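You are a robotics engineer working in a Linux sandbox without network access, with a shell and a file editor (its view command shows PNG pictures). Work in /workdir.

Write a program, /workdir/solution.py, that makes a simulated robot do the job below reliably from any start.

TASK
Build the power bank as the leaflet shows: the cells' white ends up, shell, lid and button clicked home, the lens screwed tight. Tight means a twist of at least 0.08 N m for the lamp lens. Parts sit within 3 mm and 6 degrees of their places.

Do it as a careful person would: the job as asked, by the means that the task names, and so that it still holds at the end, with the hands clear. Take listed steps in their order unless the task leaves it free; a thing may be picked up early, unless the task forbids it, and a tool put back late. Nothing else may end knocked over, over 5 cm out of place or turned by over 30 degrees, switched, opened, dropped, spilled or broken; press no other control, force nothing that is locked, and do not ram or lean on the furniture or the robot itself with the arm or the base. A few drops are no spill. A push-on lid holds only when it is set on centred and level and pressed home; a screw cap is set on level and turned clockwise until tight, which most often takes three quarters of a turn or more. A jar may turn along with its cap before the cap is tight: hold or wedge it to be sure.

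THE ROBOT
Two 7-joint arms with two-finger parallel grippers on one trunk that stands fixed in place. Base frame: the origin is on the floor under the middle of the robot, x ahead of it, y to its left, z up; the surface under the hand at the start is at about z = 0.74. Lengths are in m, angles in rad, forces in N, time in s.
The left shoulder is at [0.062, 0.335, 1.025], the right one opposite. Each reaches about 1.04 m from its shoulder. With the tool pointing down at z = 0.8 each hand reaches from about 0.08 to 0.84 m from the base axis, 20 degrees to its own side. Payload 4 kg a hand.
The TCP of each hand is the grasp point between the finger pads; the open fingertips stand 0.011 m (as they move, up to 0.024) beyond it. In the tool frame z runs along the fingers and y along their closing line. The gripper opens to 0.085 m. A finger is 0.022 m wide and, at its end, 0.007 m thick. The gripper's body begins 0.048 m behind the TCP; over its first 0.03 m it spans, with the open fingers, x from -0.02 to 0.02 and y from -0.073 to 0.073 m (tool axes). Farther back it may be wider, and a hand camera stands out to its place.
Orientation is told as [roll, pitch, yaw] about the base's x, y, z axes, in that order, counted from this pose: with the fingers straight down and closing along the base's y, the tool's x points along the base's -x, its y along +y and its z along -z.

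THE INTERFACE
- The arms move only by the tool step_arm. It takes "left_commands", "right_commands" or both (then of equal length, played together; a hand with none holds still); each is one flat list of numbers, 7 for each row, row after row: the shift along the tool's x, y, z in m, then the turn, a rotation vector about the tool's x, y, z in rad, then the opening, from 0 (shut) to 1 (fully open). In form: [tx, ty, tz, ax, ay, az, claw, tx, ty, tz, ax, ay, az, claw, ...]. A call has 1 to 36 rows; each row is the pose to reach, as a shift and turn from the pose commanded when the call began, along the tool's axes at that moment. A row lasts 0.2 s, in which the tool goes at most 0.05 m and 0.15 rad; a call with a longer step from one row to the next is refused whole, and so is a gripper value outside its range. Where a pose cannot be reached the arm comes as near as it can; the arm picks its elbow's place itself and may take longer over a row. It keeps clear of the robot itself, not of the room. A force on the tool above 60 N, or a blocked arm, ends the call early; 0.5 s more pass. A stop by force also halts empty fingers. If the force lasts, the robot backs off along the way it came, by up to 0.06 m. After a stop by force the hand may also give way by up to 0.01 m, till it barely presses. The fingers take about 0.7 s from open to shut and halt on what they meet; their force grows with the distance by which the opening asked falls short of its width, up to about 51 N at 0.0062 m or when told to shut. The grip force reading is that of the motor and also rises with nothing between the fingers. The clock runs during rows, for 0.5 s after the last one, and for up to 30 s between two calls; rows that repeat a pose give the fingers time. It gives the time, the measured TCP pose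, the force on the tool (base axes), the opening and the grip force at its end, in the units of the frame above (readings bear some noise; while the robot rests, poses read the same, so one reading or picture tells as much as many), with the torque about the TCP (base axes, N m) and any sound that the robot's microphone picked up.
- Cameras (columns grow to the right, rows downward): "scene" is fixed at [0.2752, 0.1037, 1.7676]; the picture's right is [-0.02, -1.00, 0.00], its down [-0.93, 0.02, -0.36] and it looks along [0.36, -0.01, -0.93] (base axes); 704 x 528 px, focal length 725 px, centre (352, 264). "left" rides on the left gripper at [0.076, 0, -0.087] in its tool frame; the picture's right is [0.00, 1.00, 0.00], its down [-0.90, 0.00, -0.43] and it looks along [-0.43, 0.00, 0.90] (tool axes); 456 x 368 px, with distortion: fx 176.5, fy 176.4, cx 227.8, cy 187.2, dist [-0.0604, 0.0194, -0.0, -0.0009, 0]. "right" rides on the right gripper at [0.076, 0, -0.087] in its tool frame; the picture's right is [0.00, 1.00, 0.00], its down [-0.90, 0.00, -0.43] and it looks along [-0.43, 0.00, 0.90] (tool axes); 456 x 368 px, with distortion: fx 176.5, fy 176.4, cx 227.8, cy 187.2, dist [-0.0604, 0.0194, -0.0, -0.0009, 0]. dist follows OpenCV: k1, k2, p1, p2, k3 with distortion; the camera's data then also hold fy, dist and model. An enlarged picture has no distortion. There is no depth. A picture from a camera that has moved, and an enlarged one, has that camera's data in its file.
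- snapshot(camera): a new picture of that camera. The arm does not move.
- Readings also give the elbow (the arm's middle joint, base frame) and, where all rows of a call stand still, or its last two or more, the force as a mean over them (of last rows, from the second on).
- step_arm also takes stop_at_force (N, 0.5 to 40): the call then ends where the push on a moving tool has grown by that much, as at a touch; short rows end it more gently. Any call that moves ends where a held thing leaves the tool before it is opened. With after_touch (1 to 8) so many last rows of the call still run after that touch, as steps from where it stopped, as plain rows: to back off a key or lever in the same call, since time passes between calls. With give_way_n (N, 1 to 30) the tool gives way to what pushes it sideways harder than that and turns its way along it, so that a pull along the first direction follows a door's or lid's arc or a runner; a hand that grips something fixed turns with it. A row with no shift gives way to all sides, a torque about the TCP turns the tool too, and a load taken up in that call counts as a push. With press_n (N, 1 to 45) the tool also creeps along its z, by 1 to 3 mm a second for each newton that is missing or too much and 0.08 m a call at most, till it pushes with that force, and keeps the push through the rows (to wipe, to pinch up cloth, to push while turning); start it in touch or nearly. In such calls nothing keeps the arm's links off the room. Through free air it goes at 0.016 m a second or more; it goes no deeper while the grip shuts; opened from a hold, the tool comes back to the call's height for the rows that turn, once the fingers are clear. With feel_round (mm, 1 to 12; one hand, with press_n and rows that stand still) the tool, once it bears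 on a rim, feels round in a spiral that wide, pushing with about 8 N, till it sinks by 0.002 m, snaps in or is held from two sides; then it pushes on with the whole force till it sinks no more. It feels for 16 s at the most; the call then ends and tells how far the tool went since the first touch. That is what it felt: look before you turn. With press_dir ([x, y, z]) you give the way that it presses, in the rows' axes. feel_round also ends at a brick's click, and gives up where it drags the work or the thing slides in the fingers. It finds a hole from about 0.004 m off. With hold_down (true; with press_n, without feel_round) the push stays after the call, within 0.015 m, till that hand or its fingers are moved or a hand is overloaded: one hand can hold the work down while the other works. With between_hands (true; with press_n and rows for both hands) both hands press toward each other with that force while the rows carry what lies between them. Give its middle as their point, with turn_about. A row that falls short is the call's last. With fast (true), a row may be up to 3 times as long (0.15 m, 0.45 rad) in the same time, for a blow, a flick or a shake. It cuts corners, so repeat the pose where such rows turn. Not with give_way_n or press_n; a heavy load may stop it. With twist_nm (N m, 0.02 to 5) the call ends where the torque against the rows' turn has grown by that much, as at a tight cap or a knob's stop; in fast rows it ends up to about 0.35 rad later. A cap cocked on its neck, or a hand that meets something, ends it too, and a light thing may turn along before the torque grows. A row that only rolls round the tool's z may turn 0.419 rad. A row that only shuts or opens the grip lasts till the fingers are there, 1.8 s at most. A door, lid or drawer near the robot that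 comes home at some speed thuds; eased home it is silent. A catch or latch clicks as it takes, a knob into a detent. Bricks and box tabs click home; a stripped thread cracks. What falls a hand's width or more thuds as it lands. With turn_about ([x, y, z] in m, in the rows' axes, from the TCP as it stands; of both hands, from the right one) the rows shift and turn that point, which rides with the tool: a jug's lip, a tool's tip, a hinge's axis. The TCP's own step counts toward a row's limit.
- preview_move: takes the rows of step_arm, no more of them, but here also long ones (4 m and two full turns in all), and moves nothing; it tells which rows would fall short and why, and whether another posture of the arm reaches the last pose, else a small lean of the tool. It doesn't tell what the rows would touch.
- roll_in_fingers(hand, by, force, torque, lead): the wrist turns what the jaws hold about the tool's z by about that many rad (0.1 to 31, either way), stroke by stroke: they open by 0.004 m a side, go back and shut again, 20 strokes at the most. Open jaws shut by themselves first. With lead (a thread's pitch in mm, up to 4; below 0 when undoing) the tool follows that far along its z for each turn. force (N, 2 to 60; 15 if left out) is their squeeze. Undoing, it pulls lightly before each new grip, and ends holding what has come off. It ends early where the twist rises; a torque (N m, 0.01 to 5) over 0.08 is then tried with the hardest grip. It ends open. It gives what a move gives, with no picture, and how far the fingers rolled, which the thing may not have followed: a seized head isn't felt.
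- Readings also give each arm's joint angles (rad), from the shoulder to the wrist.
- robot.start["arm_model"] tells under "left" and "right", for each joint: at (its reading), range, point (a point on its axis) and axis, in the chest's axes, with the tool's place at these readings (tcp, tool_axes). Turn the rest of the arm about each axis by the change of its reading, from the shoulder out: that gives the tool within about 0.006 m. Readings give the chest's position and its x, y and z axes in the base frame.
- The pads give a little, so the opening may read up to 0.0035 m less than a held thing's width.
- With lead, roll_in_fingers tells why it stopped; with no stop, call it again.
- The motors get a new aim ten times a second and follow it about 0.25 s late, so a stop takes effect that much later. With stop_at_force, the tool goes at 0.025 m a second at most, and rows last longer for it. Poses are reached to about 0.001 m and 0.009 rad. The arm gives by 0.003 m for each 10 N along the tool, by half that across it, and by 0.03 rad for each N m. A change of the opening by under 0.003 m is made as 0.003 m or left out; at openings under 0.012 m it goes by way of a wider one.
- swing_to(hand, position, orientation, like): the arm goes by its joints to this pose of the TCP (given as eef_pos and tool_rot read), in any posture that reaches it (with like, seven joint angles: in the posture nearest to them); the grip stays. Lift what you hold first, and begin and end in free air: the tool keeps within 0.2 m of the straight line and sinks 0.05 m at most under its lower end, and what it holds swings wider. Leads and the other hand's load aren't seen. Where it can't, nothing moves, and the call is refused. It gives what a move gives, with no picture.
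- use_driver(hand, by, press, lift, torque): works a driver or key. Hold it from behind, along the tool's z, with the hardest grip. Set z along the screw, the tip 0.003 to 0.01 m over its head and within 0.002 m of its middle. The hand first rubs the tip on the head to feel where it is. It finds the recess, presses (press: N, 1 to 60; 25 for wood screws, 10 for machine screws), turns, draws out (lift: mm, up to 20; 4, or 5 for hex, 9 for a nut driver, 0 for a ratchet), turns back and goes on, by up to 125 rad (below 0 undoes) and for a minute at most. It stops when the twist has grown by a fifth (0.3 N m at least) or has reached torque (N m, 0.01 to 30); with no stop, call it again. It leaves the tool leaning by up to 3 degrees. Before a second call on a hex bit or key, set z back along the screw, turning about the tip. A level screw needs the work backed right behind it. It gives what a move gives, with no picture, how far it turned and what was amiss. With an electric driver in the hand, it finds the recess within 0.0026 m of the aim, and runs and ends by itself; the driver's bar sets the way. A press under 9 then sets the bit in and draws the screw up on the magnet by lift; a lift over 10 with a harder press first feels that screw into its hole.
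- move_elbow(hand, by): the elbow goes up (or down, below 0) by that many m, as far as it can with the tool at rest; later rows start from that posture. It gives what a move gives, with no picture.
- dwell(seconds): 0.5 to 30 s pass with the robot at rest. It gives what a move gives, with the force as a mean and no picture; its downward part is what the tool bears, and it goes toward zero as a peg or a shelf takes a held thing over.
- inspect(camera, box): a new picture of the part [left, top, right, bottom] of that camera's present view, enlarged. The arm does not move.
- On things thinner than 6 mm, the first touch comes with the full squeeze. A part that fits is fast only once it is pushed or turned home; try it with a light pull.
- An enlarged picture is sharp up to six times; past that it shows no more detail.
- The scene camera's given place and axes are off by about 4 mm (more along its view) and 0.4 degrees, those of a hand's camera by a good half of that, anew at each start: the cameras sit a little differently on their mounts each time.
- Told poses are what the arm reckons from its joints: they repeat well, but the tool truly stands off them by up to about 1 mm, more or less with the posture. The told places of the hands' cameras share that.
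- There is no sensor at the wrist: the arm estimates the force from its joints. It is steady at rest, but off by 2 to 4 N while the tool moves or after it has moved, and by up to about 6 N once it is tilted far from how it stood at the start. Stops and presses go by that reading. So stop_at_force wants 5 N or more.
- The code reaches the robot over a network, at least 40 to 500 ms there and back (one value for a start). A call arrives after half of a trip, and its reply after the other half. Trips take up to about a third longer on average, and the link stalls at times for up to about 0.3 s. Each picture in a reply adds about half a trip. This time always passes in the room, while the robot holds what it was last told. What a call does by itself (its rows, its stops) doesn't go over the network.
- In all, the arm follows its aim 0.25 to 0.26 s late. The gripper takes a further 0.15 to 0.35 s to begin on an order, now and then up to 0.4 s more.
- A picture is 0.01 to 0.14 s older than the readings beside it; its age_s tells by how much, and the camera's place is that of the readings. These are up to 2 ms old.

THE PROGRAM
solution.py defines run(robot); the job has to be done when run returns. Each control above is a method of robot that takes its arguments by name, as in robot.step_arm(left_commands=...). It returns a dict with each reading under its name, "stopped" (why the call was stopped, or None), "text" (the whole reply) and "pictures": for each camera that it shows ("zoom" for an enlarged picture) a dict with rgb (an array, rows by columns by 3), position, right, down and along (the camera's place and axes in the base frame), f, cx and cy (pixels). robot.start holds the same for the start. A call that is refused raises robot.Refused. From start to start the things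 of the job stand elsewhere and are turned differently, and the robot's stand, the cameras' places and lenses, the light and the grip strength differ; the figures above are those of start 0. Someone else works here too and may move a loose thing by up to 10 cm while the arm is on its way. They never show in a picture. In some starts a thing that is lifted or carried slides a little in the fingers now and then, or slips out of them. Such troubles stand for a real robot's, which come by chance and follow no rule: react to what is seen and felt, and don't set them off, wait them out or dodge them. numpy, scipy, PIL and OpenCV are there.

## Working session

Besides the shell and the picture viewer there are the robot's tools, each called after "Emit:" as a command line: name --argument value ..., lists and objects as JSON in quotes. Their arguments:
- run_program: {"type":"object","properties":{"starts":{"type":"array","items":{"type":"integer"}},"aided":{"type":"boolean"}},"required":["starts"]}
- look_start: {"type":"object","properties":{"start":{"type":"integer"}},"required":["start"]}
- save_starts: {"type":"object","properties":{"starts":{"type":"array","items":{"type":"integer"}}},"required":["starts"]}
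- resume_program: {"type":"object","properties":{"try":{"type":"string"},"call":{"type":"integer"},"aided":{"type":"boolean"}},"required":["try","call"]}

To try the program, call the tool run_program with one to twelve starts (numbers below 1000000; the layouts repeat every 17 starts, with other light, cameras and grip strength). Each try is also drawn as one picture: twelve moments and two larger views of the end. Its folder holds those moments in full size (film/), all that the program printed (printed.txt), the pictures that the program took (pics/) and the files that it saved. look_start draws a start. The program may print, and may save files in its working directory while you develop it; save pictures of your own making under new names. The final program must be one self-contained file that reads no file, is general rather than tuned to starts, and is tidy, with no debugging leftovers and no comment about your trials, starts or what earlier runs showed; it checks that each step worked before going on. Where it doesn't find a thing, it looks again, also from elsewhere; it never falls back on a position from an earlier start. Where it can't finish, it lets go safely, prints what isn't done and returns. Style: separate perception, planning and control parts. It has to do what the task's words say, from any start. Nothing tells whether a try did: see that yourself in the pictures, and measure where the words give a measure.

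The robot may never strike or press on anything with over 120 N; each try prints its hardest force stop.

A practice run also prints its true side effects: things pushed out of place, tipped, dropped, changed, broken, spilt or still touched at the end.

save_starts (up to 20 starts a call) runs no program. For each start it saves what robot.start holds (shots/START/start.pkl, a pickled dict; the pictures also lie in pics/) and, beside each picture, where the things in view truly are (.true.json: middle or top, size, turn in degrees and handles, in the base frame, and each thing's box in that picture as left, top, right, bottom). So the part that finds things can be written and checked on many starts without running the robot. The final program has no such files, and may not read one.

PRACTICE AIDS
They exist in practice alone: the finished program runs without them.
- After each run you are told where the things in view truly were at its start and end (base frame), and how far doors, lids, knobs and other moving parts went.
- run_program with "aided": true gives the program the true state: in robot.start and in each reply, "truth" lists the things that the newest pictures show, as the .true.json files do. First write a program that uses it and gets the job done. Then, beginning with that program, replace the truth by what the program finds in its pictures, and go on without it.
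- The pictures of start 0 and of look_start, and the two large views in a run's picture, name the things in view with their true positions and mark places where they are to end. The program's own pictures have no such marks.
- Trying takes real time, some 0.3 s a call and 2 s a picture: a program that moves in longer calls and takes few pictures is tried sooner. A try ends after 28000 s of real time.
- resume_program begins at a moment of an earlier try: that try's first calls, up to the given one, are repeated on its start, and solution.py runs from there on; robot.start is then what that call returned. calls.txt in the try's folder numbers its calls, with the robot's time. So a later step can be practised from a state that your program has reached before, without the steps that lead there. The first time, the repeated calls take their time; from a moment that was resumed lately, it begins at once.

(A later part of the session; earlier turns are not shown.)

```bash
cd /workdir && cat src/c_worldfind.py
```

```text
# ======================================================================================== perception: finding things

def clash(part, other, nudge):
    """Whether two parts would be in each other, even after a nudge."""
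    if STAND in (part.kind, other.kind) or np.linalg.norm(other.middle - part.middle) > other.kind.radius + part.kind.radius:
        return False
    nudges = nudge * grid(*[(-1, 0, 1)] * 3)[:, None]
    return (inside(other.body, part.skin[::3] + nudges).any(1) | inside(part.body, other.skin[::3] - nudges).any(1)).all()


class Bench:
    """What is known to be where: the mat, the loose parts, the parts built in, fixtures, and spots not made out."""

    def __init__(self, mat):
        self.mat = mat
        self.leaflet = mat @ make_pose(LEAFLET_FOOT * Y, turn(-LEAFLET_LEAN * X)), LEAFLET
        self.loose, self.built, self.fixtures, self.puzzles = [], [], [], []

    def things(self, *but):
        return [part for part in self.loose + self.built + self.fixtures if part not in but]

    def built_in(self, kind):
        return next(part for part in self.built if part.kind is kind)

    def top_of_build(self):
        return max(part.skin[:, 2].max() for part in self.built)

    def add(self, part):
        """Notes a part that was found, in place of what was thought to be there or to be it."""
        if part.kind is HOLDER:
            if not self.built:
                yaw = np.arctan2(*aligned(part, self.mat)[1::-1, 0])
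                self.built.append(Part(HOLDER, make_pose([*part.pose[:2, 3], MAT_TOP], turn(yaw * Z))))
            return
        same = [other for other in self.loose if np.linalg.norm(other.middle - part.middle) < 15 * MM
                or not part.doubtful and (other.kind is part.kind is not CELL or clash(part, other, 4 * MM))]
        self.loose = [other for other in self.loose if other not in same] + [part]
        self.drop_spares(part.kind)
        on_stand = part.pose[2, 2] > 0.99 and abs(part.pose[2, 3] - MAT_TOP - BOARD.stand) < 4 * MM
        if part.kind is BOARD and on_stand and not part.doubtful and not self.fixtures:
            self.fixtures.append(Part(STAND, part.pose))

    def drop_spares(self, kind):
        """Forgets doubtful parts of a kind once all are accounted for, and any loose ones once all are built in."""
        needed = sum(seat.kind is kind for seat in STEPS) - sum(part.kind is kind for part in self.built)
        sure = [part for part in self.loose if part.kind is kind and not part.doubtful and needed]
        if len(sure) >= needed:
            self.loose = [part for part in self.loose if part.kind is not kind or part in sure]

    def leads(self, kind):
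        """Points where there may be a part of this kind that is not known for sure."""
        return ([part.middle for part in self.loose if part.kind is kind and part.doubtful]
                + [spot for spot, kinds in self.puzzles if kind in kinds])

    def within_mat(self, points):
        """How far points are inside the mat's edge, seen from above."""
        return (MAT.high[:2] - np.abs(apply(inverse(self.mat), points)[..., :2])).min(-1)

    def floor(self, points, doubt=0.0):
        return np.where(self.within_mat(points) > -doubt, MAT_TOP, TABLE)

    def settled(self, part, eye):
        """The part moved along the line of sight just so far that it can be touching the floor."""
        skin, sight = part.skin, part.middle - eye
        gaps = [(skin[:, 2] - self.floor(skin, doubt)).min() for doubt in (4 * MM, -4 * MM)]
        return replace(part, pose=shifted(part.pose, -np.clip(0, gaps[0] - part.kind.stand, gaps[1]) * sight / sight[2]))

    def leaned(self, part, angle):
        """The part tilted outward over the nearest edge of the mat, about the middle of its top."""
        local = apply(inverse(self.mat), part.middle)
        axis = (MAT.high - np.abs(local))[:2].argmin()
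        rotation = turn(angle * np.sign(local[axis]) * np.cross(Z, self.mat[:3, axis]))
        pivot = np.r_[part.middle[:2], part.skin[:, 2].max() - 4 * MM]
        return replace(part, pose=make_pose(pivot - rotation @ pivot, rotation) @ part.pose)

    def in_seat(self, part, seat):
        return any(alike(part, Part(seat.kind, seat.on(base.pose)), 4 * MM, 6 * DEG)
                   for base in self.built if base.kind is seat.base and part.kind is seat.kind)

    def has_room(self, part, others, nudge=4 * MM):
        """Whether a part can be where it is, give or take a nudge: in a seat, or else neither in the floor nor in another."""
        skin = part.skin
        above_floor = (skin[:, 2] - self.floor(skin, -4 * MM)).min() > -4 * MM - nudge
        return (above_floor and not any(clash(part, other, nudge) for other in others if not other.doubtful)
                or any(self.in_seat(part, seat) for seat in STEPS))

    def from_wall(self, points):
        return SIDE_WALL - apply(inverse(self.mat), points)[..., 0]

    def in_work_area(self, points):
        local = apply(inverse(self.mat), points)[..., :2]
        return ((local > WORK_AREA[0]) & (local < WORK_AREA[1])).all(-1)

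    def on_edge(self, part):
        """Whether a part is at the mat's edge, where it may lean."""
        skin = part.skin
        inside = self.within_mat(skin[skin[:, 2] < skin[:, 2].min() + 8 * MM])
        return inside.min() < 4 * MM and inside.max() > -4 * MM


def colour_logs(view, blur):
    return np.log(cv2.GaussianBlur(view.rgb, (0, 0), blur) + 4).transpose(2, 0, 1)


def hues(red, green, blue):
    """Which of the logarithms of colours are of which hue."""
    purple, warm = (blue - green > 0.22) & (red - green > 0.03), (red - green > 0.33) & (red - blue > 0.4)
    return {"purple": purple, "warm": warm, "green": green - red > 0.15, "plain": (green - red < 0.15) & ~purple & ~warm}


def mat_pixels(view):
    """Columns and rows of the largest green area."""
    red, green, blue = colour_logs(view, 1.0)
    mask = np.uint8((green - red > 0.17) & (green - blue > 0.02) & (view.rgb[..., 1] > 40))
    count, labels, stats, _ = cv2.connectedComponentsWithStats(cv2.morphologyEx(mask, cv2.MORPH_OPEN, np.ones((3, 3))))
    return np.argwhere(labels == (1 + stats[1:, cv2.CC_STAT_AREA].argmax() if count > 1 else -1))[:, ::-1]


def white_balance(view):
    """Gains that give the mat its own colour; even ones if too little of it shows."""
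    columns, rows = mat_pixels(view).T
    if len(rows) < 1500:
        return np.ones(3)
    gains = MAT_COLOUR / np.median(view.rgb[rows, columns], axis=0)
    return gains / gains.mean()


def find_mat(views):
    """The mat's pose from views that between them show all its edges; None if they do not."""
    points = np.concatenate([np.zeros((0, 3)), *(view.on_plane(mat_pixels(view), MAT_TOP) for view in views)])
    if len(points) == 0:
        return None
    corners = cv2.boxPoints(cv2.minAreaRect(np.float32(points[:, :2])))
    short, long = sorted(np.diff(corners[:3], axis=0), key=np.linalg.norm)
    if np.abs(np.linalg.norm([long, short], axis=1) - 2 * MAT.high[:2]).max() > 25 * MM:
        return None
    along = long * -np.sign(long[1])
    return make_pose([*corners.mean(0), MAT_TOP], turn(np.arctan2(along[1], along[0]) * Z))


def background(level, mask, blur):
    """The smooth brightness of the surface that fills most of a mask."""
    usual = np.float32(mask & (np.abs(level - np.median(level[mask] if mask.any() else 0)) < 0.25))
    return cv2.GaussianBlur(level * usual, (0, 0), blur) / (cv2.GaussianBlur(usual, (0, 0), blur) + 1e-9)


def colour_masks(view, bench):
    """Where on the bench a view shows each of the colours that parts have."""
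    floor = view.on_plane(np.indices(view.size).T, MAT_TOP)
    scale = view.scale(view.on_plane(view.size / 2, MAT_TOP))
    red, green, blue = logs = colour_logs(view, 0.7 * MM * scale)
    level, inside = logs.mean(0), bench.within_mat(floor)
    steep = np.linalg.norm(floor - view.eye, axis=-1) < 1.9 * (view.eye[2] - MAT_TOP)
    usable = steep & bench.in_work_area(floor) & ~view.silhouette([view.fingers, bench.leaflet])
    on_mat = inside > 6 * MM
    contrast = level - np.where(on_mat, background(level, usable & on_mat, 0.02 * scale),
                                background(level, usable & (inside < -6 * MM), 0.02 * scale))
    hue = hues(red, green, blue)
    masks = {"purple": (hue["purple"], 2), "warm": (hue["warm"], 3),
             "green": (green - red > np.where(inside > -12 * MM, 0.55, 0.25), 2),
             "dark": (hue["plain"] & (contrast < np.where(on_mat, 0.1, -0.5)), 5),
             "pale": (hue["plain"] & (contrast > np.where(on_mat, 0.4, 0.1)), 3),
             "black": (on_mat & (level < cv2.GaussianBlur(level, (0, 0), 4 * MM * scale) - 0.45), 2)}
    return {colour: cv2.morphologyEx(np.uint8(mask & usable), cv2.MORPH_OPEN, np.ones([int(grain * MM * scale) | 1] * 2)) > 0
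            for colour, (mask, grain) in masks.items()}


def next_blob(view, masks, explained):
    """The most telling patch of colour not yet explained: its mask, its middle, and the kinds large enough to be it."""
    least = {"purple": 25, "warm": 40, "green": 100, "dark": 200, "pale": 40, "black": 7}
    for colour, mask in masks.items():
        count, labels, stats, centres = cv2.connectedComponentsWithStats(np.uint8(mask & ~explained))
        if count > 1:
            best = 1 + stats[1:, cv2.CC_STAT_AREA].argmax()
            area = stats[best, cv2.CC_STAT_AREA] / view.scale(view.on_plane(centres[best], MAT_TOP + 0.02)) ** 2
            if area > least[colour] * MM ** 2:
                return labels == best, centres[best], [kind for kind in KINDS_BY_COLOUR[colour] if area < 6 * kind.radius ** 2]
    return None


def resting_guesses(view, bench, kind, pixel):
    """For each way that a part can rest: the part with its middle at a pixel, turned every way."""
    by_stand = all(np.linalg.norm(stand.middle - view.on_plane(pixel, MAT_TOP)) < 0.04 for stand in bench.fixtures)
    for top in kind.tops:
        upright = abs(top[2]) > 0.5
        span = 360 / kind.symmetry if upright else 360 if kind.round else 180
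        for raised in {0.0, kind.stand * (top is Z and by_stand)}:
            height = kind.resting(top, 0, np.zeros(3))[2] @ np.r_[kind.middle, 1] + raised
            floor = float(bench.floor(view.on_plane(pixel, MAT_TOP + height)))
            point = np.r_[view.on_plane(pixel, floor + height)[:2], floor + raised]
            yield [Part(kind, kind.resting(top, yaw, point)) for yaw in np.arange(0, span, 15 if upright and kind.round else 6) * DEG]


def fit_loose(view, bench, guess):
    """Fits a part that lies flat or, at the mat's edge or where that explains the picture better, leans."""
    flat = polish(view, [guess], slack((4, 4, 0.25), (0.2, 0.2, 8)))
    on_edge = bench.on_edge(flat.parts[0])
    if flat.support < 0.2 or not on_edge and flat.support > 0.7:
        return flat
    fits = []
    for angle in (0, 12 * DEG) if on_edge else (0,):
        fit = Fit([bench.leaned(flat.parts[0], angle)])
        for height in (3, 1, 0.5):
            fit = refine([view], [bench.settled(fit.parts[0], view.eye)], slack((3, 3, height), 6), reaches=(6, 4, 3))
        fits.append(replace(fit, support=fit.support - (0.03 if on_edge else 0.15)))
    return max(flat, *fits, key=lambda fit: fit.support)


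def vetted(views, fit):
    """A fit whose support is cut where little of the part is in sight, or where what is there is not of its hue."""
    part, in_sight, of_hue = fit.parts[0], [], []
    points = part.middle + 0.85 * (part.skin - part.middle)
    for view in views:
        shown = view.shows(points)
        in_sight.append(shown.mean())
        found = hues(*np.log(view.sample("any", view.project(points[::3])).T + 4))
        of_hue.append(np.any([found[hue] for hue in part.kind.hues], axis=0)[shown[::3]])
    of_hue = np.concatenate(of_hue)
    return replace(fit, support=fit.support * min(max(in_sight) / 0.5, 1) * min(of_hue.sum() / (0.35 * len(of_hue) + 1), 1))


def obstacles(views, bench, point):
    """The known parts round a point, less the loose ones that no longer show where they were."""
    return [part for part in views[0].parts if part not in bench.loose or np.linalg.norm(part.middle - point) < 0.15
            and refine([view.without(part) for view in views], [part], slack(2, 2), reaches=(6, 4, 3)).support > 0.45]


def best_possible(fits, bench, others):
    ranked = sorted(fits, key=lambda fit: -fit.evidence)
    return next((fit for fit in ranked if bench.has_room(fit.parts[0], others)), Fit([]))


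def identify(view, bench, kinds, point):
    """The fit of a resting part of one of these kinds that best explains the picture round a point."""
    starts = [start for kind in kinds for guesses in resting_guesses(view, bench, kind, view.project(point))
              for start in search([view], guesses, 8 * MM + 0.45 * kind.radius, kind.grain, tries=2)]
    fits = [vetted([view], fit_loose(view, bench, start)) for start in starts]
    return best_possible(fits, bench, obstacles([view], bench, point))


def tumbled_guesses(kind, floor_point):
    """A part above a point, in attitudes some 15 degrees apart that give it all its different looks."""
    tops = [turn(azimuth * Z) @ turn(polar * Y) @ Z for polar in np.arange(0, 181 if kind.flat else 91, 15) * DEG for azimuth in
            np.linspace(0, 2 * np.pi / kind.symmetry, int(23 * np.sin(polar) / kind.symmetry) + 1, endpoint=False)]
    return [Part(kind, kind.resting(top, yaw, floor_point)) for top in tops for yaw in np.arange(0, 360, 15) * DEG]


def locate(views, bench, kind, point, radius, hints):
    """The best fit to several views of a part within a radius of a point, in any attitude, on the floor or on what is there."""
    grain, others = kind.radius / 15, obstacles(views, bench, point)
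    tops = [part.skin[:, 2].max() for part in others if np.linalg.norm((part.middle - point)[:2]) < radius + part.kind.radius]
    starts = [*hints, *(start for guesses in resting_guesses(views[0], bench, kind, views[0].project(point))
                        for start in search(views, guesses, radius, grain, tries=1))]
    for level in {float(bench.floor(point)), *[top for top in [max(tops, default=0)] if top > MAT_TOP + 15 * MM]}:
        guesses = tumbled_guesses(kind, np.r_[point[:2], level])
        blanked = [part for part in others if part.middle[2] > level and not part.doubtful and part.kind is not STAND]
        found = search(views, guesses, radius, grain, Z, np.arange(-9 * MM, 22 * MM, 2 * grain), 40, blanked)
        likely = (part for part in found if vetted(views, Fit([part], 1)).support > 0.7 and bench.has_room(part, others, 8 * MM))
        starts += itertools.islice(likely, 8)
    fits = []
    for start in starts:
        guesses = [replace(start, pose=start.pose @ kind.turned(vector)) for vector in grid(*[(-6 * DEG, 0, 6 * DEG)] * 3)]
        nearer = search(views, guesses, 2 * grain, kind.grain, depths=np.linspace(-3, 3, 7) * grain, tries=1)
        fits.append(vetted(views, refine(views, nearer, slack(4, 8))))
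    return best_possible(fits, bench, others)
```

```bash
cd /workdir && sed -n 1,260p src/g_builder.py
```

```text
class Robot:
    """Both arms at the bench: only one works at a time, and the other is parked."""

    def __init__(self, robot):
        self.arms = {side: Arm(robot, side) for side in Planner.SIDES}
        self.arm = self.arms["right"]
        self.bench = self.planner = self.load = None

    def set_up(self):
        """Calibrates the cameras, and finds the mat with one hand over each of its ends."""
        views = []
        for stations in ({"right": -0.25, "left": 0.33}, {"right": -0.33, "left": 0.2}, {"left": 0.42, "right": -0.1}):
            for side, y in stations.items():
                arm = self.arms[side]
                arm.swing(self.lookout(y))
                if arm.mount is CAMERA_MOUNT:
                    arm.calibrate()
                views.append(arm.look_wide())
                arm.gains = arm.gains * white_balance(views[-1])
            mat = find_mat(views)
            if mat is not None:
                self.bench = Bench(mat)
                self.planner = Planner(self.bench, {side: arm.kinematics for side, arm in self.arms.items()})
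                self.use("left")
                return
        raise Trouble("the mat is not to be seen")

    @staticmethod
    def lookout(y):
        """A pose high over the bench, with the camera toward its middle."""
        return tool_down([0.5, y, 1.05], np.sign(y) * 90 * DEG)

    def use(self, side):
        if self.arm.side != side:
            self.park()
            self.arm = self.arms[side]
        return self.arm

    def park(self):
        if self.planner:
            self.swing(self.planner.parks[self.arm.side])

    def swing(self, goal):
        """Raises the empty hand and swings it to a high goal, which also undoes any drift of the elbow."""
        arm = self.arm
        arm.move(arm.kinematics.drawn_in(shifted(arm.pose, max(1.02 - arm.pose[2, 3], 0) * Z)))
        arm.swing(goal)

    def travel(self, goal):
        """Takes the working hand and its load to a goal in free air."""
        arm = self.arm
        if arm.wound_up() and not self.load:
            self.swing(self.lookout(0.25 if arm.side == "left" else -0.25))
        (up, over), roll = self.planner.route(arm.side, arm.pose, arm.joints, goal, max(arm.opening, arm.width), self.load)
        reach = arm.kinematics.drawn_in
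        stopped = arm.play(map(reach, [*arm.line(arm.pose, up), *arm.line(up, over, roll=roll), over]))
        stopped = stopped or arm.play(map(reach, [*arm.line(arm.pose, goal, pace=0.7), goal, goal]))
        miss = difference(arm.pose, reach(goal))
        if stopped or np.linalg.norm(miss[:3]) > 5 * MM or np.linalg.norm(miss[3:]) > 3 * DEG:
            raise Trouble(stopped or f"the {arm.side} arm did not get to its goal")

    def go_and_look(self, point, height, bearing, slant):
        """Takes a camera to where it sees a point; tells whether one can get there."""
        viewpoint = self.planner.viewpoint(point, height, bearing, slant, self.arm.side)
        if viewpoint:
            self.use(viewpoint[0]).opening = FULL_OPENING
            self.travel(viewpoint[1])
        return bool(viewpoint)


class Scout:
    """Keeps what is known of the bench up to date."""

    LIKELY, SURE, AMPLE_EVIDENCE = 0.48, 0.7, 6.0
    STATIONS = [((x, -30), 0.39) for x in (-300, -100, 100, 300)] + [
        (place, 0.3) for place in [(380, -150), (200, -200), (0, -200), (-200, -200), (-380, -150),
                                   (-380, 60), (-200, 60), (0, 60), (200, 60), (380, 60)]]

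    def __init__(self, robot):
        self.robot, self.bench = robot, robot.bench

    def look(self, point, radius, *subjects):
        """A view round a point, that knows what may hide the subjects in it."""
        view, load = self.robot.arm.look_at(point, radius), self.robot.load
        view.parts = [part for part in self.bench.things(*subjects) if np.linalg.norm((part.middle - point)[:2]) < 0.2]
        view.parts += [replace(load, pose=view.tool @ load.pose)] if load else []
        return view

    def sweep(self, point, radius):
        """Identifies whatever shows round a point and is not known yet; returns the parts that it found."""
        bench, load, found, checked = self.bench, self.robot.load, [], []
        view = self.robot.arm.look(point + box_corners([-radius, -radius, 0], [radius, radius, 0]))
        held = [(view.tool @ load.pose, load.kind.boxes)] if load else []
        masks = colour_masks(view, bench)
        dealt_with = np.linalg.norm(view.on_plane(np.indices(view.size).T, MAT_TOP) - point, axis=-1) > 1.5 * radius
        for _ in range(25):
            blob = next_blob(view, masks, dealt_with | view.silhouette(held + [part.body for part in bench.things()], 6 * MM))
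            if blob is None:
                break
            pixels, middle, kinds = blob
            spot = view.on_plane(middle, MAT_TOP + 0.02)
            suspects = [part for part in bench.loose if part.kind is kinds[0] and part not in checked + found
                        and not part.studied and np.linalg.norm(part.middle - spot) < part.kind.radius + 0.02]
            if suspects:
                checked.append(suspects[0])
                self.check(suspects[0])
                continue
            part = self.make_out(spot, kinds)
            found += [part] if part else []
            shape = view.silhouette([part.body] if part else [], 6 * MM)
            dealt_with |= shape if (shape & pixels).sum() > 0.2 * pixels.sum() else shape | pixels
        return found

    def make_out(self, spot, kinds):
        """Notes and returns the part of one of these kinds that rests at a spot; if none does, notes the spot."""
        kinds = [kind for kind in kinds if kind is CELL or not any(part.kind is kind for part in self.bench.built)]
        if not kinds:
            return None
        view = self.look(spot, 0.012 + 1.3 * max(kind.radius for kind in kinds))
        fit = identify(view, self.bench, kinds, spot)
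        if fit.support < self.LIKELY:
            self.bench.puzzles.append((spot, kinds))
            return None
        part = replace(fit.parts[0], doubtful=fit.support < self.SURE or fit.parts[0].upside_down)
        tell_apart([view], part)
        self.bench.add(part)
        return part

    def sweep_at(self, station, height):
        point = apply(self.bench.mat, np.r_[station, 0] * MM)
        if self.robot.go_and_look(point, height, 90 * DEG * np.sign(station[0] + 1), 8 * DEG):
            self.sweep(point, 0.5 * height)

    def survey(self):
        """Finds what is on the bench, and the holder above all."""
        for station in self.STATIONS:
            if station in self.STATIONS[:4] or not self.bench.built:
                self.sweep_at(*station)
        if not self.bench.built:
            raise Trouble("the holder is not to be seen")

    def study(self, kind, spot, spread=15 * MM):
        """Looks from three sides for a part that may lie about a spot in any attitude; tells whether it is there."""
        bench, radius = self.bench, spread + 0.6 * kind.radius
        hints = [part for part in bench.loose if part.doubtful and np.linalg.norm(part.middle - spot) < kind.radius]
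        views = [self.look(spot, radius + kind.radius + 6 * MM, *hints) for bearing in np.array([180, 70, -70]) * DEG
                 if self.robot.go_and_look(spot, 0.22, bearing, 22 * DEG)]
        fit = locate(views, bench, kind, spot, radius, [part for part in hints if part.kind is kind]) if views else Fit([])
        bench.puzzles = [(other, [k for k in kinds if k is not kind or np.linalg.norm(other - spot) > 25 * MM])
                         for other, kinds in bench.puzzles]
        if fit.support < self.LIKELY:
            return False
        sure = fit.support > 0.56 and fit.evidence > self.AMPLE_EVIDENCE * len(views)
        part = Part(kind, fit.pose, doubtful=not sure, studied=sure)
        tell_apart(views, part)
        bench.loose = [other for other in bench.loose if other not in hints]
        bench.add(part)
        return sure

    def follow_leads(self, kind, leads, studied):
        """Studies one spot after another, but for those studied already; tells whether a part of this kind turned up."""
        for spot in leads:
            if all(np.linalg.norm(spot - other) > 25 * MM for other in studied):
                studied.append(spot)
                if self.study(kind, spot):
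                    return True
        return False

    def seek_near(self, kind, last_seen):
        """Seeks a part that has been moved or has fallen: round where it was last seen, and round the build if that is near."""
        point, build = np.r_[last_seen[:2], MAT_TOP], self.bench.built[-1].middle
        if self.robot.go_and_look(point, 0.32, np.pi, 15 * DEG):
            for part in self.sweep(point, 0.15):
                part.doubtful |= part.kind is kind
        leads = sorted(self.bench.leads(kind), key=lambda lead: np.linalg.norm(lead - point))
        if not self.follow_leads(kind, [lead for lead in leads if np.linalg.norm(lead - point) < 0.2], []):
            if not self.study(kind, point + 0.02 * Z, 40 * MM) and np.linalg.norm((build - point)[:2]) < 0.18:
                self.study(kind, (build + self.bench.built[0].middle) / 2, 65 * MM)

    def find(self, kind):
        """The loose parts of a kind. If none is known for sure, one is sought all over the bench."""
        def known(doubtful=False):
            return [part for part in self.bench.loose if part.kind is kind and part.doubtful == doubtful]

        studied = []
        for station in [None, *self.STATIONS]:
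            if station and not known():
                self.sweep_at(*station)
            if not known():
                self.follow_leads(kind, self.bench.leads(kind), studied)
        if not known() + known(doubtful=True):
            raise Trouble(f"no {kind.name} is to be seen")
        return known() or known(doubtful=True)

    def check(self, part):
        """Looks closely at a loose part and brings its pose up to date; returns the view, or None if the part is gone."""
        view = self.look(part.middle, 0.012 + 1.2 * part.kind.radius, part)
        if view.shows(part.skin).mean() < 0.35:
            part.doubtful = not part.studied
            return view
        fit = kept = vetted([view], refine([view], [part], slack((2, 2, 0.7), 1.5)))
        if part.studied and kept.support > self.LIKELY and alike(kept.parts[0], part, 7 * MM, 15 * DEG):
            tell_apart([view], part)
            return view
        fresh = identify(view, self.bench, [part.kind], part.middle)
        if fresh.parts:
            toppled = not alike(Part(part.kind, aligned(fresh.parts[0], part.pose)), part, np.inf, 45 * DEG)
            fit = kept if kept.support > fresh.support + (-0.1 if toppled and kept.support > self.SURE else 0.05) else fresh
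        if fit.support < self.LIKELY:
            self.bench.loose.remove(part)
            return None
        seen = Part(part.kind, aligned(fit.parts[0], part.pose))
        part.told_apart &= alike(seen, part, 9 * MM, 15 * DEG)
        part.pose, part.studied = seen.pose, False
        part.doubtful = fit.support < self.SURE or part.upside_down
        tell_apart([view], part)
        self.bench.add(part)
        return view

    def examine(self, part):
        """Looks at a part from its sides until it is clear which way round it is."""
        views, facing = [], part.pose[:3, 1 if abs(part.pose[2, 1]) < 0.7 else 0]
        bearings = np.arctan2(facing[1], facing[0]) + np.array([0, 180, 90, 270]) * DEG
        for bearing in [*sorted(bearings[:2], key=np.cos), *sorted(bearings[2:], key=np.cos)]:
            if not part.told_apart and part in self.bench.loose and self.robot.go_and_look(part.middle, 0.25, bearing, 30 * DEG):
                views += filter(None, [self.check(part)])
        if views:
            tell_apart(views, part)

    def check_load(self):
        """Measures how the part sits in the fingers."""
        arm, load = self.robot.arm, self.robot.load
        view = arm.look_at(apply(arm.pose, load.middle), 0.01 + 1.1 * load.kind.radius)
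        fit = fit_held(view, replace(load, pose=view.tool @ load.pose))
        if fit.support < self.LIKELY:
            raise Trouble(f"the {load.kind.name} does not show in the fingers")
        load.pose = inverse(view.tool) @ aligned(fit.parts[0], view.tool @ load.pose)

    def check_built(self, part):
        """Fits a part of the build, along with the close-fitting parts on it."""
        built = self.bench.built
        group = [part] + [other for other in built[built.index(part) + 1:] if other.kind is not CELL]
        return polish(self.look(part.middle, 0.008 + 1.1 * part.kind.radius, *group), group, slack((2, 2, 0.5), (0.3, 0.3, 2)))

    def confirm(self, part):
        """Whether a part that was just built in shows in its place, from where the hand is or else from elsewhere."""
        for bearing in (None, np.pi, np.pi / 2, -np.pi / 2):
            if bearing is None or self.robot.go_and_look(part.middle, 0.2, bearing, 10 * DEG):
                fit = self.check_built(part)
                if fit.support > 0.55 and alike(fit.parts[0], part, 3 * MM, 6 * DEG):
                    return True
        return False


class Builder:
    """Takes the leaflet's steps one by one."""

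    SQUEEZE, PATIENCE = 7 * MM, 30
    TIGHT, THREAD_PITCH, MOST_TURN = 0.15, 1 * MM, 30.0
```

```bash
cd /workdir && sed -n 260,520p src/g_builder.py
```

```text
    def __init__(self, robot):
        self.robot, self.bench, self.planner, self.scout = robot, robot.bench, robot.planner, Scout(robot)
        self.missed, self.to_press = [], False

    def steps_left(self):
        return STEPS[max(len(self.bench.built) - 1 - self.to_press, 0):]

    def build(self):
        self.scout.survey()
        effort = Counter()
        while self.steps_left():
            seat = self.steps_left()[0]
            effort[seat] += 1
            if effort[seat] > self.PATIENCE:
                raise Failure(f"the {seat.kind.name} could not be built in")
            try:
                self.advance(seat)
            except Trouble as trouble:
                print(f"{seat.kind.name}: {trouble}")
                effort[seat] += 2
                self.let_go(self.robot.arm.width + 8 * MM)

    def advance(self, seat):
        """Does the next thing toward filling a seat: one carry, or the press that fastens the part there."""
        if self.to_press:
            return self.press_home(self.bench.built[-1], seat.press_gap)
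        parts = self.candidates(seat.kind)
        for part in parts:
            if part.told_apart and seat.fastening in (None, "press") and self.bench.in_seat(part, seat):
                self.bench.loose.remove(part)
                return self.note_built(seat, fastened=False)
        leg = self.reach_for(parts, seat) if parts else None
        if leg:
            self.carry(leg, seat)

    def note_built(self, seat, fastened):
        """Counts a part as built in; one that is not fastened has to be seen in its place for that."""
        self.bench.built.append(Part(seat.kind, seat.on(self.bench.built_in(seat.base).pose)))
        if not fastened and not self.scout.confirm(self.bench.built[-1]):
            self.write_off(self.bench.built[-1])
            raise Trouble("it does not show in its place")
        self.bench.drop_spares(seat.kind)
        self.to_press = seat.fastening == "press" and not fastened

    def write_off(self, part):
        """Takes a part, and those after it, off the list of what is built in, to be sought where they were."""
        while part in self.bench.built:
            lost = self.bench.built.pop()
            self.missed.insert(0, (lost.kind, lost.middle))
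        self.to_press = False

    def candidates(self, kind):
        """Seeks what has gone missing; returns loose parts of a kind, at least one of which has been looked at well."""
        while self.missed:
            self.scout.seek_near(*self.missed.pop())
        parts = self.scout.find(kind)
        if any(part.told_apart or part.upside_down for part in parts):
            return parts
        self.scout.examine(parts[0])
        if parts[0] in self.bench.loose:
            return parts[:1]
        self.missed.append((kind, parts[0].middle))
        return []

    def reach_for(self, parts, seat):
        """Plans the next carry and takes the hand over its part. Returns it if all is still as planned there."""
        leg = self.planner.next_leg(parts, seat)
        if leg is None:
            self.bench.loose.clear()
            self.scout.survey()
            raise Trouble("there is no way to take it")
        self.robot.use(leg.side).opening = leg.grip.opening
        self.robot.travel(leg.tool @ make_pose(-Planner.HOVER * Z))
        planned = replace(leg.part)
        if self.scout.check(leg.part) is None:
            self.missed.append((planned.kind, planned.middle))
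            return None
        self.scout.sweep(np.r_[leg.part.middle[:2], MAT_TOP], 0.08)
        news = leg.part not in self.bench.loose or leg.part.told_apart != planned.told_apart or leg.part.doubtful > planned.doubtful
        as_planned = alike(leg.part, planned, 4 * MM, 6 * DEG) and self.planner.is_clear(leg, leg.part.pose @ leg.spin)
        return leg if as_planned and not news else None

    def carry(self, leg, seat):
        self.take(leg)
        try:
            if leg.ending != "seating":
                return self.set_down(leg, leg.goal)
            fastened = self.put_in(leg, seat)
        except Trouble:
            self.put_back(leg)
            if leg.ending == "seating" and seat.base is COVER and not self.scout.confirm(self.bench.built_in(COVER)):
                self.write_off(self.bench.built_in(COVER))
            raise
        self.note_built(seat, fastened)

    def put_back(self, leg):
        """Stands a part that is still in the fingers where it came from; one that is not, is to be sought below them."""
        for _ in range(3):
            if self.holding(leg.grip):
                try:
                    return self.set_down(leg, leg.part.pose @ leg.spin, unseen=True)
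                except Trouble as trouble:
                    print(f"{leg.part.kind.name}: {trouble}")
        if self.holding(leg.grip):
            self.robot.arm.feel_to(shifted(self.robot.arm.pose, -0.25 * Z), near=0.0, speed=0.025)
        self.missed.append((leg.part.kind, self.robot.arm.pose[:3, 3]))

    def holding(self, grip):
        return self.robot.load is not None and -4.5 * MM < self.robot.arm.width - grip.width < 2.5 * MM

    def take(self, leg):
        arm, name = self.robot.arm, leg.part.kind.name
        arm.move(leg.tool @ make_pose((5 * MM - Planner.HOVER) * Z))
        if not arm.feel_to(leg.tool, near=2.5 * MM, speed=0.025):
            raise Trouble(f"the fingers met something on their way to the {name}")
        arm.set_opening(leg.grip.width - self.SQUEEZE)
        self.robot.load = Part(leg.part.kind, inverse(leg.grip.tool), leg.part.told_apart)
        self.bench.loose.remove(leg.part)
        if not self.holding(leg.grip) or arm.move(shifted(arm.pose, 0.02 * Z), pace=0.3):
            self.missed.append((leg.part.kind, leg.part.middle))
            raise Trouble(f"the fingers did not get hold of the {name}")

    def let_go(self, gap):
        arm = self.robot.arm
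        arm.set_opening(gap)
        self.robot.load = None
        arm.move(arm.kinematics.drawn_in(arm.pose @ make_pose(-Planner.HOVER * Z)), pace=0.4)

    def set_down(self, leg, goal, unseen=False):
        """Stands the load on the bench."""
        arm, load = self.robot.arm, self.robot.load
        spot, will_tip = apply(goal, load.kind.middle), leg.ending == "tipping" or 0.1 < abs(goal[2, 2]) < 0.99
        self.robot.travel(shifted(goal @ inverse(load.pose), 0.06 * Z))
        if not unseen:
            self.scout.sweep(np.r_[spot[:2], MAT_TOP], 0.08)
            if not self.planner.is_clear(leg, goal) or not self.bench.has_room(replace(load, pose=goal), self.bench.loose, 0):
                raise Trouble("something has come to where it was to be set down")
            if not will_tip:
                self.scout.check_load()
        tool = goal @ inverse(load.pose)
        arm.move(shifted(tool, 0.02 * Z), pace=0.4)
        arm.feel_to(shifted(tool, -2 * MM * Z), near=5 * MM)
        arm.move(shifted(arm.pose, 1 * MM * Z))
        self.let_go(leg.grip.opening)
        if will_tip:
            self.missed.append((load.kind, spot))
        else:
            self.bench.add(replace(load, pose=goal))

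    def put_in(self, leg, seat):
        """Lowers the load into its seat and lets go of it; tells whether it was fastened there while still held."""
        arm, base = self.robot.arm, self.bench.built_in(seat.base)
        spin = inverse(seat.on(base.pose)) @ leg.goal
        above = self.bench.top_of_build() + 10 * MM
        for _ in range(3):
            snaps = arm.snaps
            goal = self.line_up(seat, base, spin, above)
            tool = goal @ inverse(self.robot.load.pose)
            seated = arm.feel_to(shifted(tool, (seat.rest - 3 * MM) * Z), near=5.5 * MM)
            if not self.holding(leg.grip):
                raise Trouble("it has slipped out of the fingers")
            fastened = arm.snaps > snaps
            if seated and seat.fastening == "push":
                seated = fastened = fastened or arm.press_until_click()
            elif seated and seat.fastening == "screw":
                seated = fastened = self.screw_tight(goal, leg.grip)
            if seated:
                break
            arm.move(shifted(arm.pose, (above - goal[2, 3] + tool[2, 3] - arm.pose[2, 3]) * Z), pace=0.3)
        else:
            raise Trouble("it does not go into its seat")
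        self.let_go(leg.grip.width + 8 * MM)
        return fastened

    def line_up(self, seat, base, spin, above):
        """Measures the build and the load, and holds the load at a height over its seat; returns the load's goal."""
        arm, load = self.robot.arm, self.robot.load

        def over(goal):
            return shifted(goal, (above - goal[2, 3]) * Z) @ inverse(load.pose)

        self.robot.travel(self.planner.look_past_load(arm.side, over(seat.on(base.pose) @ spin), arm.width, load))
        goal = seat.on(self.measure_base(base)) @ spin
        self.robot.travel(shifted(over(goal), 8 * MM * Z))
        self.scout.check_load()
        if angle_between(over(goal)[:3, 2], -Z) > 8 * DEG:
            raise Trouble("it has swung in the fingers")
        arm.move(over(goal), pace=0.3)
        return goal

    def measure_base(self, base):
        """Brings the build's pose up to date from the part that the next one goes on; returns it as this arm sees it."""
        fit = self.scout.check_built(base)
        if fit.support < Scout.LIKELY:
            raise Trouble(f"the {base.kind.name} does not show where it was")
        level = make_pose([*fit.pose[:2, 3], base.pose[2, 3]], turn(np.arctan2(fit.pose[1, 0], fit.pose[0, 0]) * Z))
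        motion = level @ inverse(base.pose)
        for part in self.bench.built:
            part.pose = motion @ part.pose
        return shifted(level, np.clip(fit.pose[2, 3] - level[2, 3], -1.5 * MM, 1.5 * MM) * Z)

    def screw_tight(self, goal, grip):
        """Takes a new, level grip on the seated load and screws it down. If it binds early or never, undoes it again."""
        arm = self.robot.arm
        arm.set_opening(grip.width + 8 * MM)
        arm.move(shifted(goal @ grip.tool, 2 * MM * Z), pace=0.2)
        turned, stopped = arm.screw(self.MOST_TURN, self.TIGHT, self.THREAD_PITCH)
        if "torque" in stopped and turned > 2 * np.pi:
            return True
        if "come off" not in arm.screw(-self.MOST_TURN, 2 * self.TIGHT, self.THREAD_PITCH)[1]:
            self.let_go(grip.width + 8 * MM)
            raise Failure("the lens is stuck on its thread")
        arm.set_opening(grip.width - self.SQUEEZE)
        self.robot.load.pose = inverse(grip.tool)
        return False

    def press_home(self, part, gap):
        """Presses on a part's top with the fingertips until it clicks."""
        arm = self.robot.arm
        top = part.pose[2, 3] + (14.7 * MM if part.kind is LID else part.kind.high[2])
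        tool = tool_down([*part.pose[:2, 3], top + fingertip(gap)], np.arctan2(arm.pose[1, 1], arm.pose[0, 1]) - 90 * DEG)
        for _ in range(3):
            snaps = arm.snaps
            arm.set_opening(gap)
            self.robot.travel(shifted(tool, 8 * MM * Z))
            arm.feel_to(shifted(tool, -2 * MM * Z), near=5 * MM)
            clicked = arm.snaps > snaps or arm.press_until_click()
            arm.move(shifted(tool, Planner.HOVER * Z), pace=0.4)
            arm.set_opening(FULL_OPENING)
            if clicked:
                self.to_press = False
                return
        self.write_off(part)
        raise Trouble("it did not click home")


def run(robot):
    robot, builder = Robot(robot), None
    try:
        robot.set_up()
        builder = Builder(robot)
        builder.build()
    except (Trouble, Failure) as reason:
        steps = builder.steps_left() if builder else STEPS
        print(f"Stopped: {reason}. Not done: {', '.join(seat.kind.name for seat in steps)}.")
    try:
        robot.park()
    except Trouble as trouble:
        print(f"The hand could not be parked: {trouble}.")
```

```bash
cd /workdir && cat dev/trace.py dev/t_loc.py tmp/ev.sh; cat dev/t_reg.py
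```

```text
# ---- dev tracing hooks
import pickle as _pk, time as _time, os as _os, sys as _sys, traceback as _tb
np.set_printoptions(suppress=True,precision=1,linewidth=200,legacy='1.25')
_LOG=open('trace.txt','w'); _N=[0]; _T=[0.0]; _TRUTH={}; _CALLS=[0]; _REC=[]; _ELB=[9.]; _MAT=[0.]
def _log(*a): print('%4d %5.0f'%(_CALLS[0],_T[0]),*a,file=_LOG,flush=True)
_print=print
def print(*a,**k):
    if 'file' not in k: _log('PRINT',*a); _print('#%d'%_CALLS[0],*[str(x)[:150] for x in a])
    else: _print(*a,**k)
class _Spy:
    def __init__(s,r): s.r=r; s.start=r.start; s.Refused=r.Refused
    def __getattr__(s,n):
        f=getattr(s.r,n)
        def g(**k):
            r=f(**k); _CALLS[0]+=1; _T[0]=r.get('time',_T[0]); s.last=r
            if 'truth' in r: _TRUTH['now']=r['truth']
            t=r.get('text','')
            if r.get('stopped') or 'heard' in t: _log('    reply',n,(r.get('stopped') or '')[:170],[l for l in t.split('\n') if 'heard' in l])
            if 'press_n' in k:
                sd='left' if 'left_commands' in k else 'right'; _log('  press',k['press_n'],np.array(r[sd+'_eef_pos'])*1e3,'F',np.array(r[sd+'_force']),'w%.1f'%(r[sd+'_width']*1e3))
            if 'right_elbow' in r: _REC.append(dict(call=_CALLS[0],**{x:r[x] for x in r if x.startswith(('left_','right_'))})); _ELB[0]=min(_ELB[0],r['right_elbow'][1])
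            if n=='dwell': _log('    dwell')
            if n=='roll_in_fingers': _log('    rolled',r.get('fingers rolled'),r.get('strokes'),r.get('left_eef_pos'),r.get('right_eef_pos'))
            return r
        return g
def _save(view,parts,tag,**extra):
    _N[0]+=1
    _REC.append(dict(n=_N[0],tag=tag,jpg=cv2.imencode('.png',view.rgb.astype(np.uint8))[1],f=view.focal,c=view.centre,camera=view.camera,tool=view.tool,fingers=view.fingers,parts=[(p.kind.name,p.pose) for p in parts],others=[(p.kind.name,p.pose) for p in view.parts],truth=_TRUTH.get('now'),**extra))
    return '<%d>'%_N[0]
def _err(p):
    ts=[t for t in _TRUTH.get('now') or [] if p.kind.name in t['name'] and (p.kind is not CELL or 'lith' in t['name'])]
    if not ts: return ''
    t=min(ts,key=lambda t:np.linalg.norm(p.middle-t['centre'])); return 'err%s tilt %s'%((p.middle-t['centre'])*1e3,t['tilt'])
def _d(p): return '%s %s t%.0f'%(p.kind.name,p.middle*1e3,angle_between(p.pose[:3,2],Z)/DEG)
_U=np.r_[[MM]*3,[DEG]*3]
_identify=identify
def identify(view,bench,kinds,point):
    f=_identify(view,bench,kinds,point)
    if not f.parts: _log("  identify",_save(view,[],"identify",kinds=[k.name for k in kinds],point=point,mat=bench.mat),"none"); return f
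    p=f.parts[0]
    _log('  identify',_save(view,[p],'identify',kinds=[k.name for k in kinds],point=point,mat=bench.mat),_d(p),'s%.2f'%f.support,_err(p) if f.support>.4 else len(kinds)); return f
_locate=locate
def locate(views,bench,kind,point,radius,hints):
    t0=_time.process_time(); f=_locate(views,bench,kind,point,radius,hints)
    _log('  LOCATE',kind.name,*[_save(v,f.parts,'locate',kind=kind.name,point=point,mat=bench.mat,hints=[h.pose for h in hints],call0=_CALLS[0],radius=radius) for v in views],*([_d(f.parts[0]),'s%.2f e%.0f'%(f.support,f.extent),_err(f.parts[0])] if f.parts else []),'%.0fs'%(_time.process_time()-t0)); return f
_masks=colour_masks
def colour_masks(view,bench):
    _log('  sweep',_save(view,bench.things(),'sweep',mat=bench.mat)); return _masks(view,bench)
_fit_held=fit_held
def fit_held(view,guess):
    f=_fit_held(view,guess); T=inverse(view.tool); a=T@guess.pose; b=T@aligned(f.parts[0],guess.pose)
    _log('  held',_save(view,f.parts,'held',guess=guess.pose),guess.kind.name,'s%.2f'%f.support,(apply(b,guess.kind.middle)-apply(a,guess.kind.middle))*1e3,turn_vector(b[:3,:3]@a[:3,:3].T)/DEG,_err(f.parts[0])); return f
_cb=Scout.check_built
def check_built(self,part):
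    global polish
    keep=polish; got=[]
    def spy(view,*a): got.append(view); return keep(view,*a)
    polish=spy
    try: f=_cb(self,part)
    finally: polish=keep
    _log('  built',_save(got[0],f.parts,'built',guess=part.pose),part.kind.name,'s%.2f e%.0f'%(f.support,f.extent),difference(part.pose,f.pose)/_U,_err(f.parts[0])); return f
Scout.check_built=check_built
def _wrap(cls,name,after):
    f=getattr(cls,name)
    def g(self,*a,**k):
        t0=_time.process_time(); r=f(self,*a,**k); m=after(self,r,_time.process_time()-t0,*a,**k)
        if m: _log(*m)
        return r
    setattr(cls,name,g)
_tl=lambda T:round(angle_between(T[:3,2],-Z)/DEG)
_wrap(Planner,'next_leg',lambda s,l,dt,parts,seat:('LEG',_d(l.part),l.side,'w%.0f'%(l.grip.width*1e3),'%d>%d'%(_tl(l.tool),_tl(l.goal@l.grip.tool)),l.ending,apply(l.goal,l.part.kind.middle)*1e3 if l.ending!='seating' else '','c%.1f %.1fs'%(l.cost,dt)) if l else('NO LEG',))
_wrap(Arm,'feel_to',lambda s,r,dt,goal,**k:('  feel',r,s.side[0],'left',(s.pose[:3,3]-goal[:3,3])*1e3,'F',np.array(s.robot.last[s.side+'_force']),'w%.1f'%(s.width*1e3),'q',s.joints))
_wrap(Builder,'take',lambda s,r,dt,leg:('  took w%.1f'%(s.robot.arm.width*1e3),))
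_wrap(Builder,'note_built',lambda s,r,dt,seat,*a,**k:('INSTALLED',seat.kind.name))
_wrap(Scout,'examine',lambda s,r,dt,p:('  examined',_d(p),p.told_apart))
_wrap(Scout,'check',lambda s,r,dt,p:('  checked',_d(p),_err(p),'doubt' if p.doubtful else '','' if r else 'GONE') if p.studied or p.doubtful or not r else None)
_wrap(Robot,'set_up',lambda s,r,dt:_MAT.__setitem__(0,s.bench.mat[1,3]))
_wrap(Arm,'swing',lambda s,r,dt,g:('  swing',s.side,s.joints))
_wrap(Arm,'calibrate',lambda s,r,dt:('cal',difference(CAMERA_MOUNT,s.mount)/_U))
_run=run
def run(robot):
    try: _run(_Spy(robot))
    except Exception: _log(_tb.format_exc()); _print(_tb.format_exc()[-900:])
    finally: _pk.dump(_REC,open('rec.pkl','wb')); _print('calls',_CALLS[0],'sim %.0f cpu %.0f elbow-wall %.2f'%(_T[0],_time.process_time(),_ELB[0]-_MAT[0]+.61))
# replays recorded studies: t_loc.py RUN[:kind[:from-to]] ...
import sys; sys.path.insert(0,'/workdir/dev')
from off import *
import collections,os
for a in sys.argv[1:]:
    run,kind,rng=(a.split(':')+['',''])[:3]; G=collections.defaultdict(list); lo,hi=map(int,rng.split('-')) if rng else (0,9999)
    for n,r in rec(run).items():
        if r['tag']=='locate' and kind in r['kind'] and lo<=n<=hi: G[r['call0']].append(r)
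    for rs in G.values():
        r=rs[0]; K=KINDS[r['kind']]; vs=[rview(x)[0] for x in rs]; t0=time.time(); b,_=world(run,sweep_at(run,r['call0']))
        fixup(vs,b)
        f=locate(vs,b,K,r['point'],r.get('radius',float(os.environ.get('SPREAD',15))*MM+.6*K.radius),[Part(K,h) for h in r['hints']])
        ts=[t['centre'] for x in rs for t in x['truth'] if K.name in t['name']]
        d=min([np.linalg.norm((np.array(t)-r['point'])[:2]) for t in ts],default=9)
        print(run,r['n'],K.name,'true at %.0f'%(d*1e3),*(['s%.2f e%.0f ev%.0f'%(f.support,f.extent,f.evidence),tilt(f.parts[0]),*[np.round(x) for x in terr(f.parts[0],rs[-1]['truth'])]] if f.parts else []),'%.0fs'%(time.time()-t0),flush=True)
#!/bin/bash
# ev.sh RUN from to : main events
awk -v a=${2:-0} -v b=${3:-9999} '$1>=a && $1<=b' /workdir/runs/$1/trace.txt | grep -E "LOCATE|DROP|PRINT|LEG|INSTALLED|checked|reply|swing" | sed 's/; the commanded pose is now the measured one//; s/  */ /g; s/\.[0-9]\([] ]\)/\1/g' | cut -c1-135
# regression of identify on recorded views, against the truth
import sys; sys.path.insert(0,'/workdir/dev')
from off import *
import os,collections,off
S=collections.defaultdict(list); t0=time.time(); only=os.environ.get('KIND','')
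for path in sorted(sum((glob.glob('/workdir/runs/'+a) for a in sys.argv[1:]),[])):
    run=os.path.basename(path); off._RC.clear(); stand=[]
    for n,r in rec(run).items():
        if r['tag']=='sweep': stand=[Part(STAND,p) for k,p in r['parts'] if k==STAND.name]
        if r['tag']!='identify' or not r['parts']: continue
        v,(old,)=rview(r); eo,_=terr(old,r['truth'])
        if not np.linalg.norm(eo)<20 or only and old.kind.name not in only: continue
        b=Bench(r['mat']); b.fixtures=stand; fixup([v],b); f=identify(v,b,[KINDS[k] for k in r['kinds']],r['point'])
        if not f.parts: print(run,n,old.kind.name,"NONE"); continue
        p=f.parts[0]; e,t=terr(p,r['truth']); S[old.kind.name].append([f.support,np.linalg.norm(e),np.linalg.norm(eo)])
        if p.kind is not old.kind or np.linalg.norm(e)>2.6 or f.support<.6: print(run[:3]+run[9:],n,p.kind.name,'s%.2f'%f.support,'new',e.round(0),tilt(p),'old',eo.round(0),tilt(old),'true',t,'d%.2f'%np.linalg.norm(v.eye-p.middle))
for k in sorted(S): a=np.array(S[k]); print(k,len(a),'support',np.percentile(a[:,0],[0,10,50]).round(2),'err new',np.percentile(a[:,1],[50,90]).round(1),'old',np.percentile(a[:,2],[50,90]).round(1))
print(time.time()-t0)
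```

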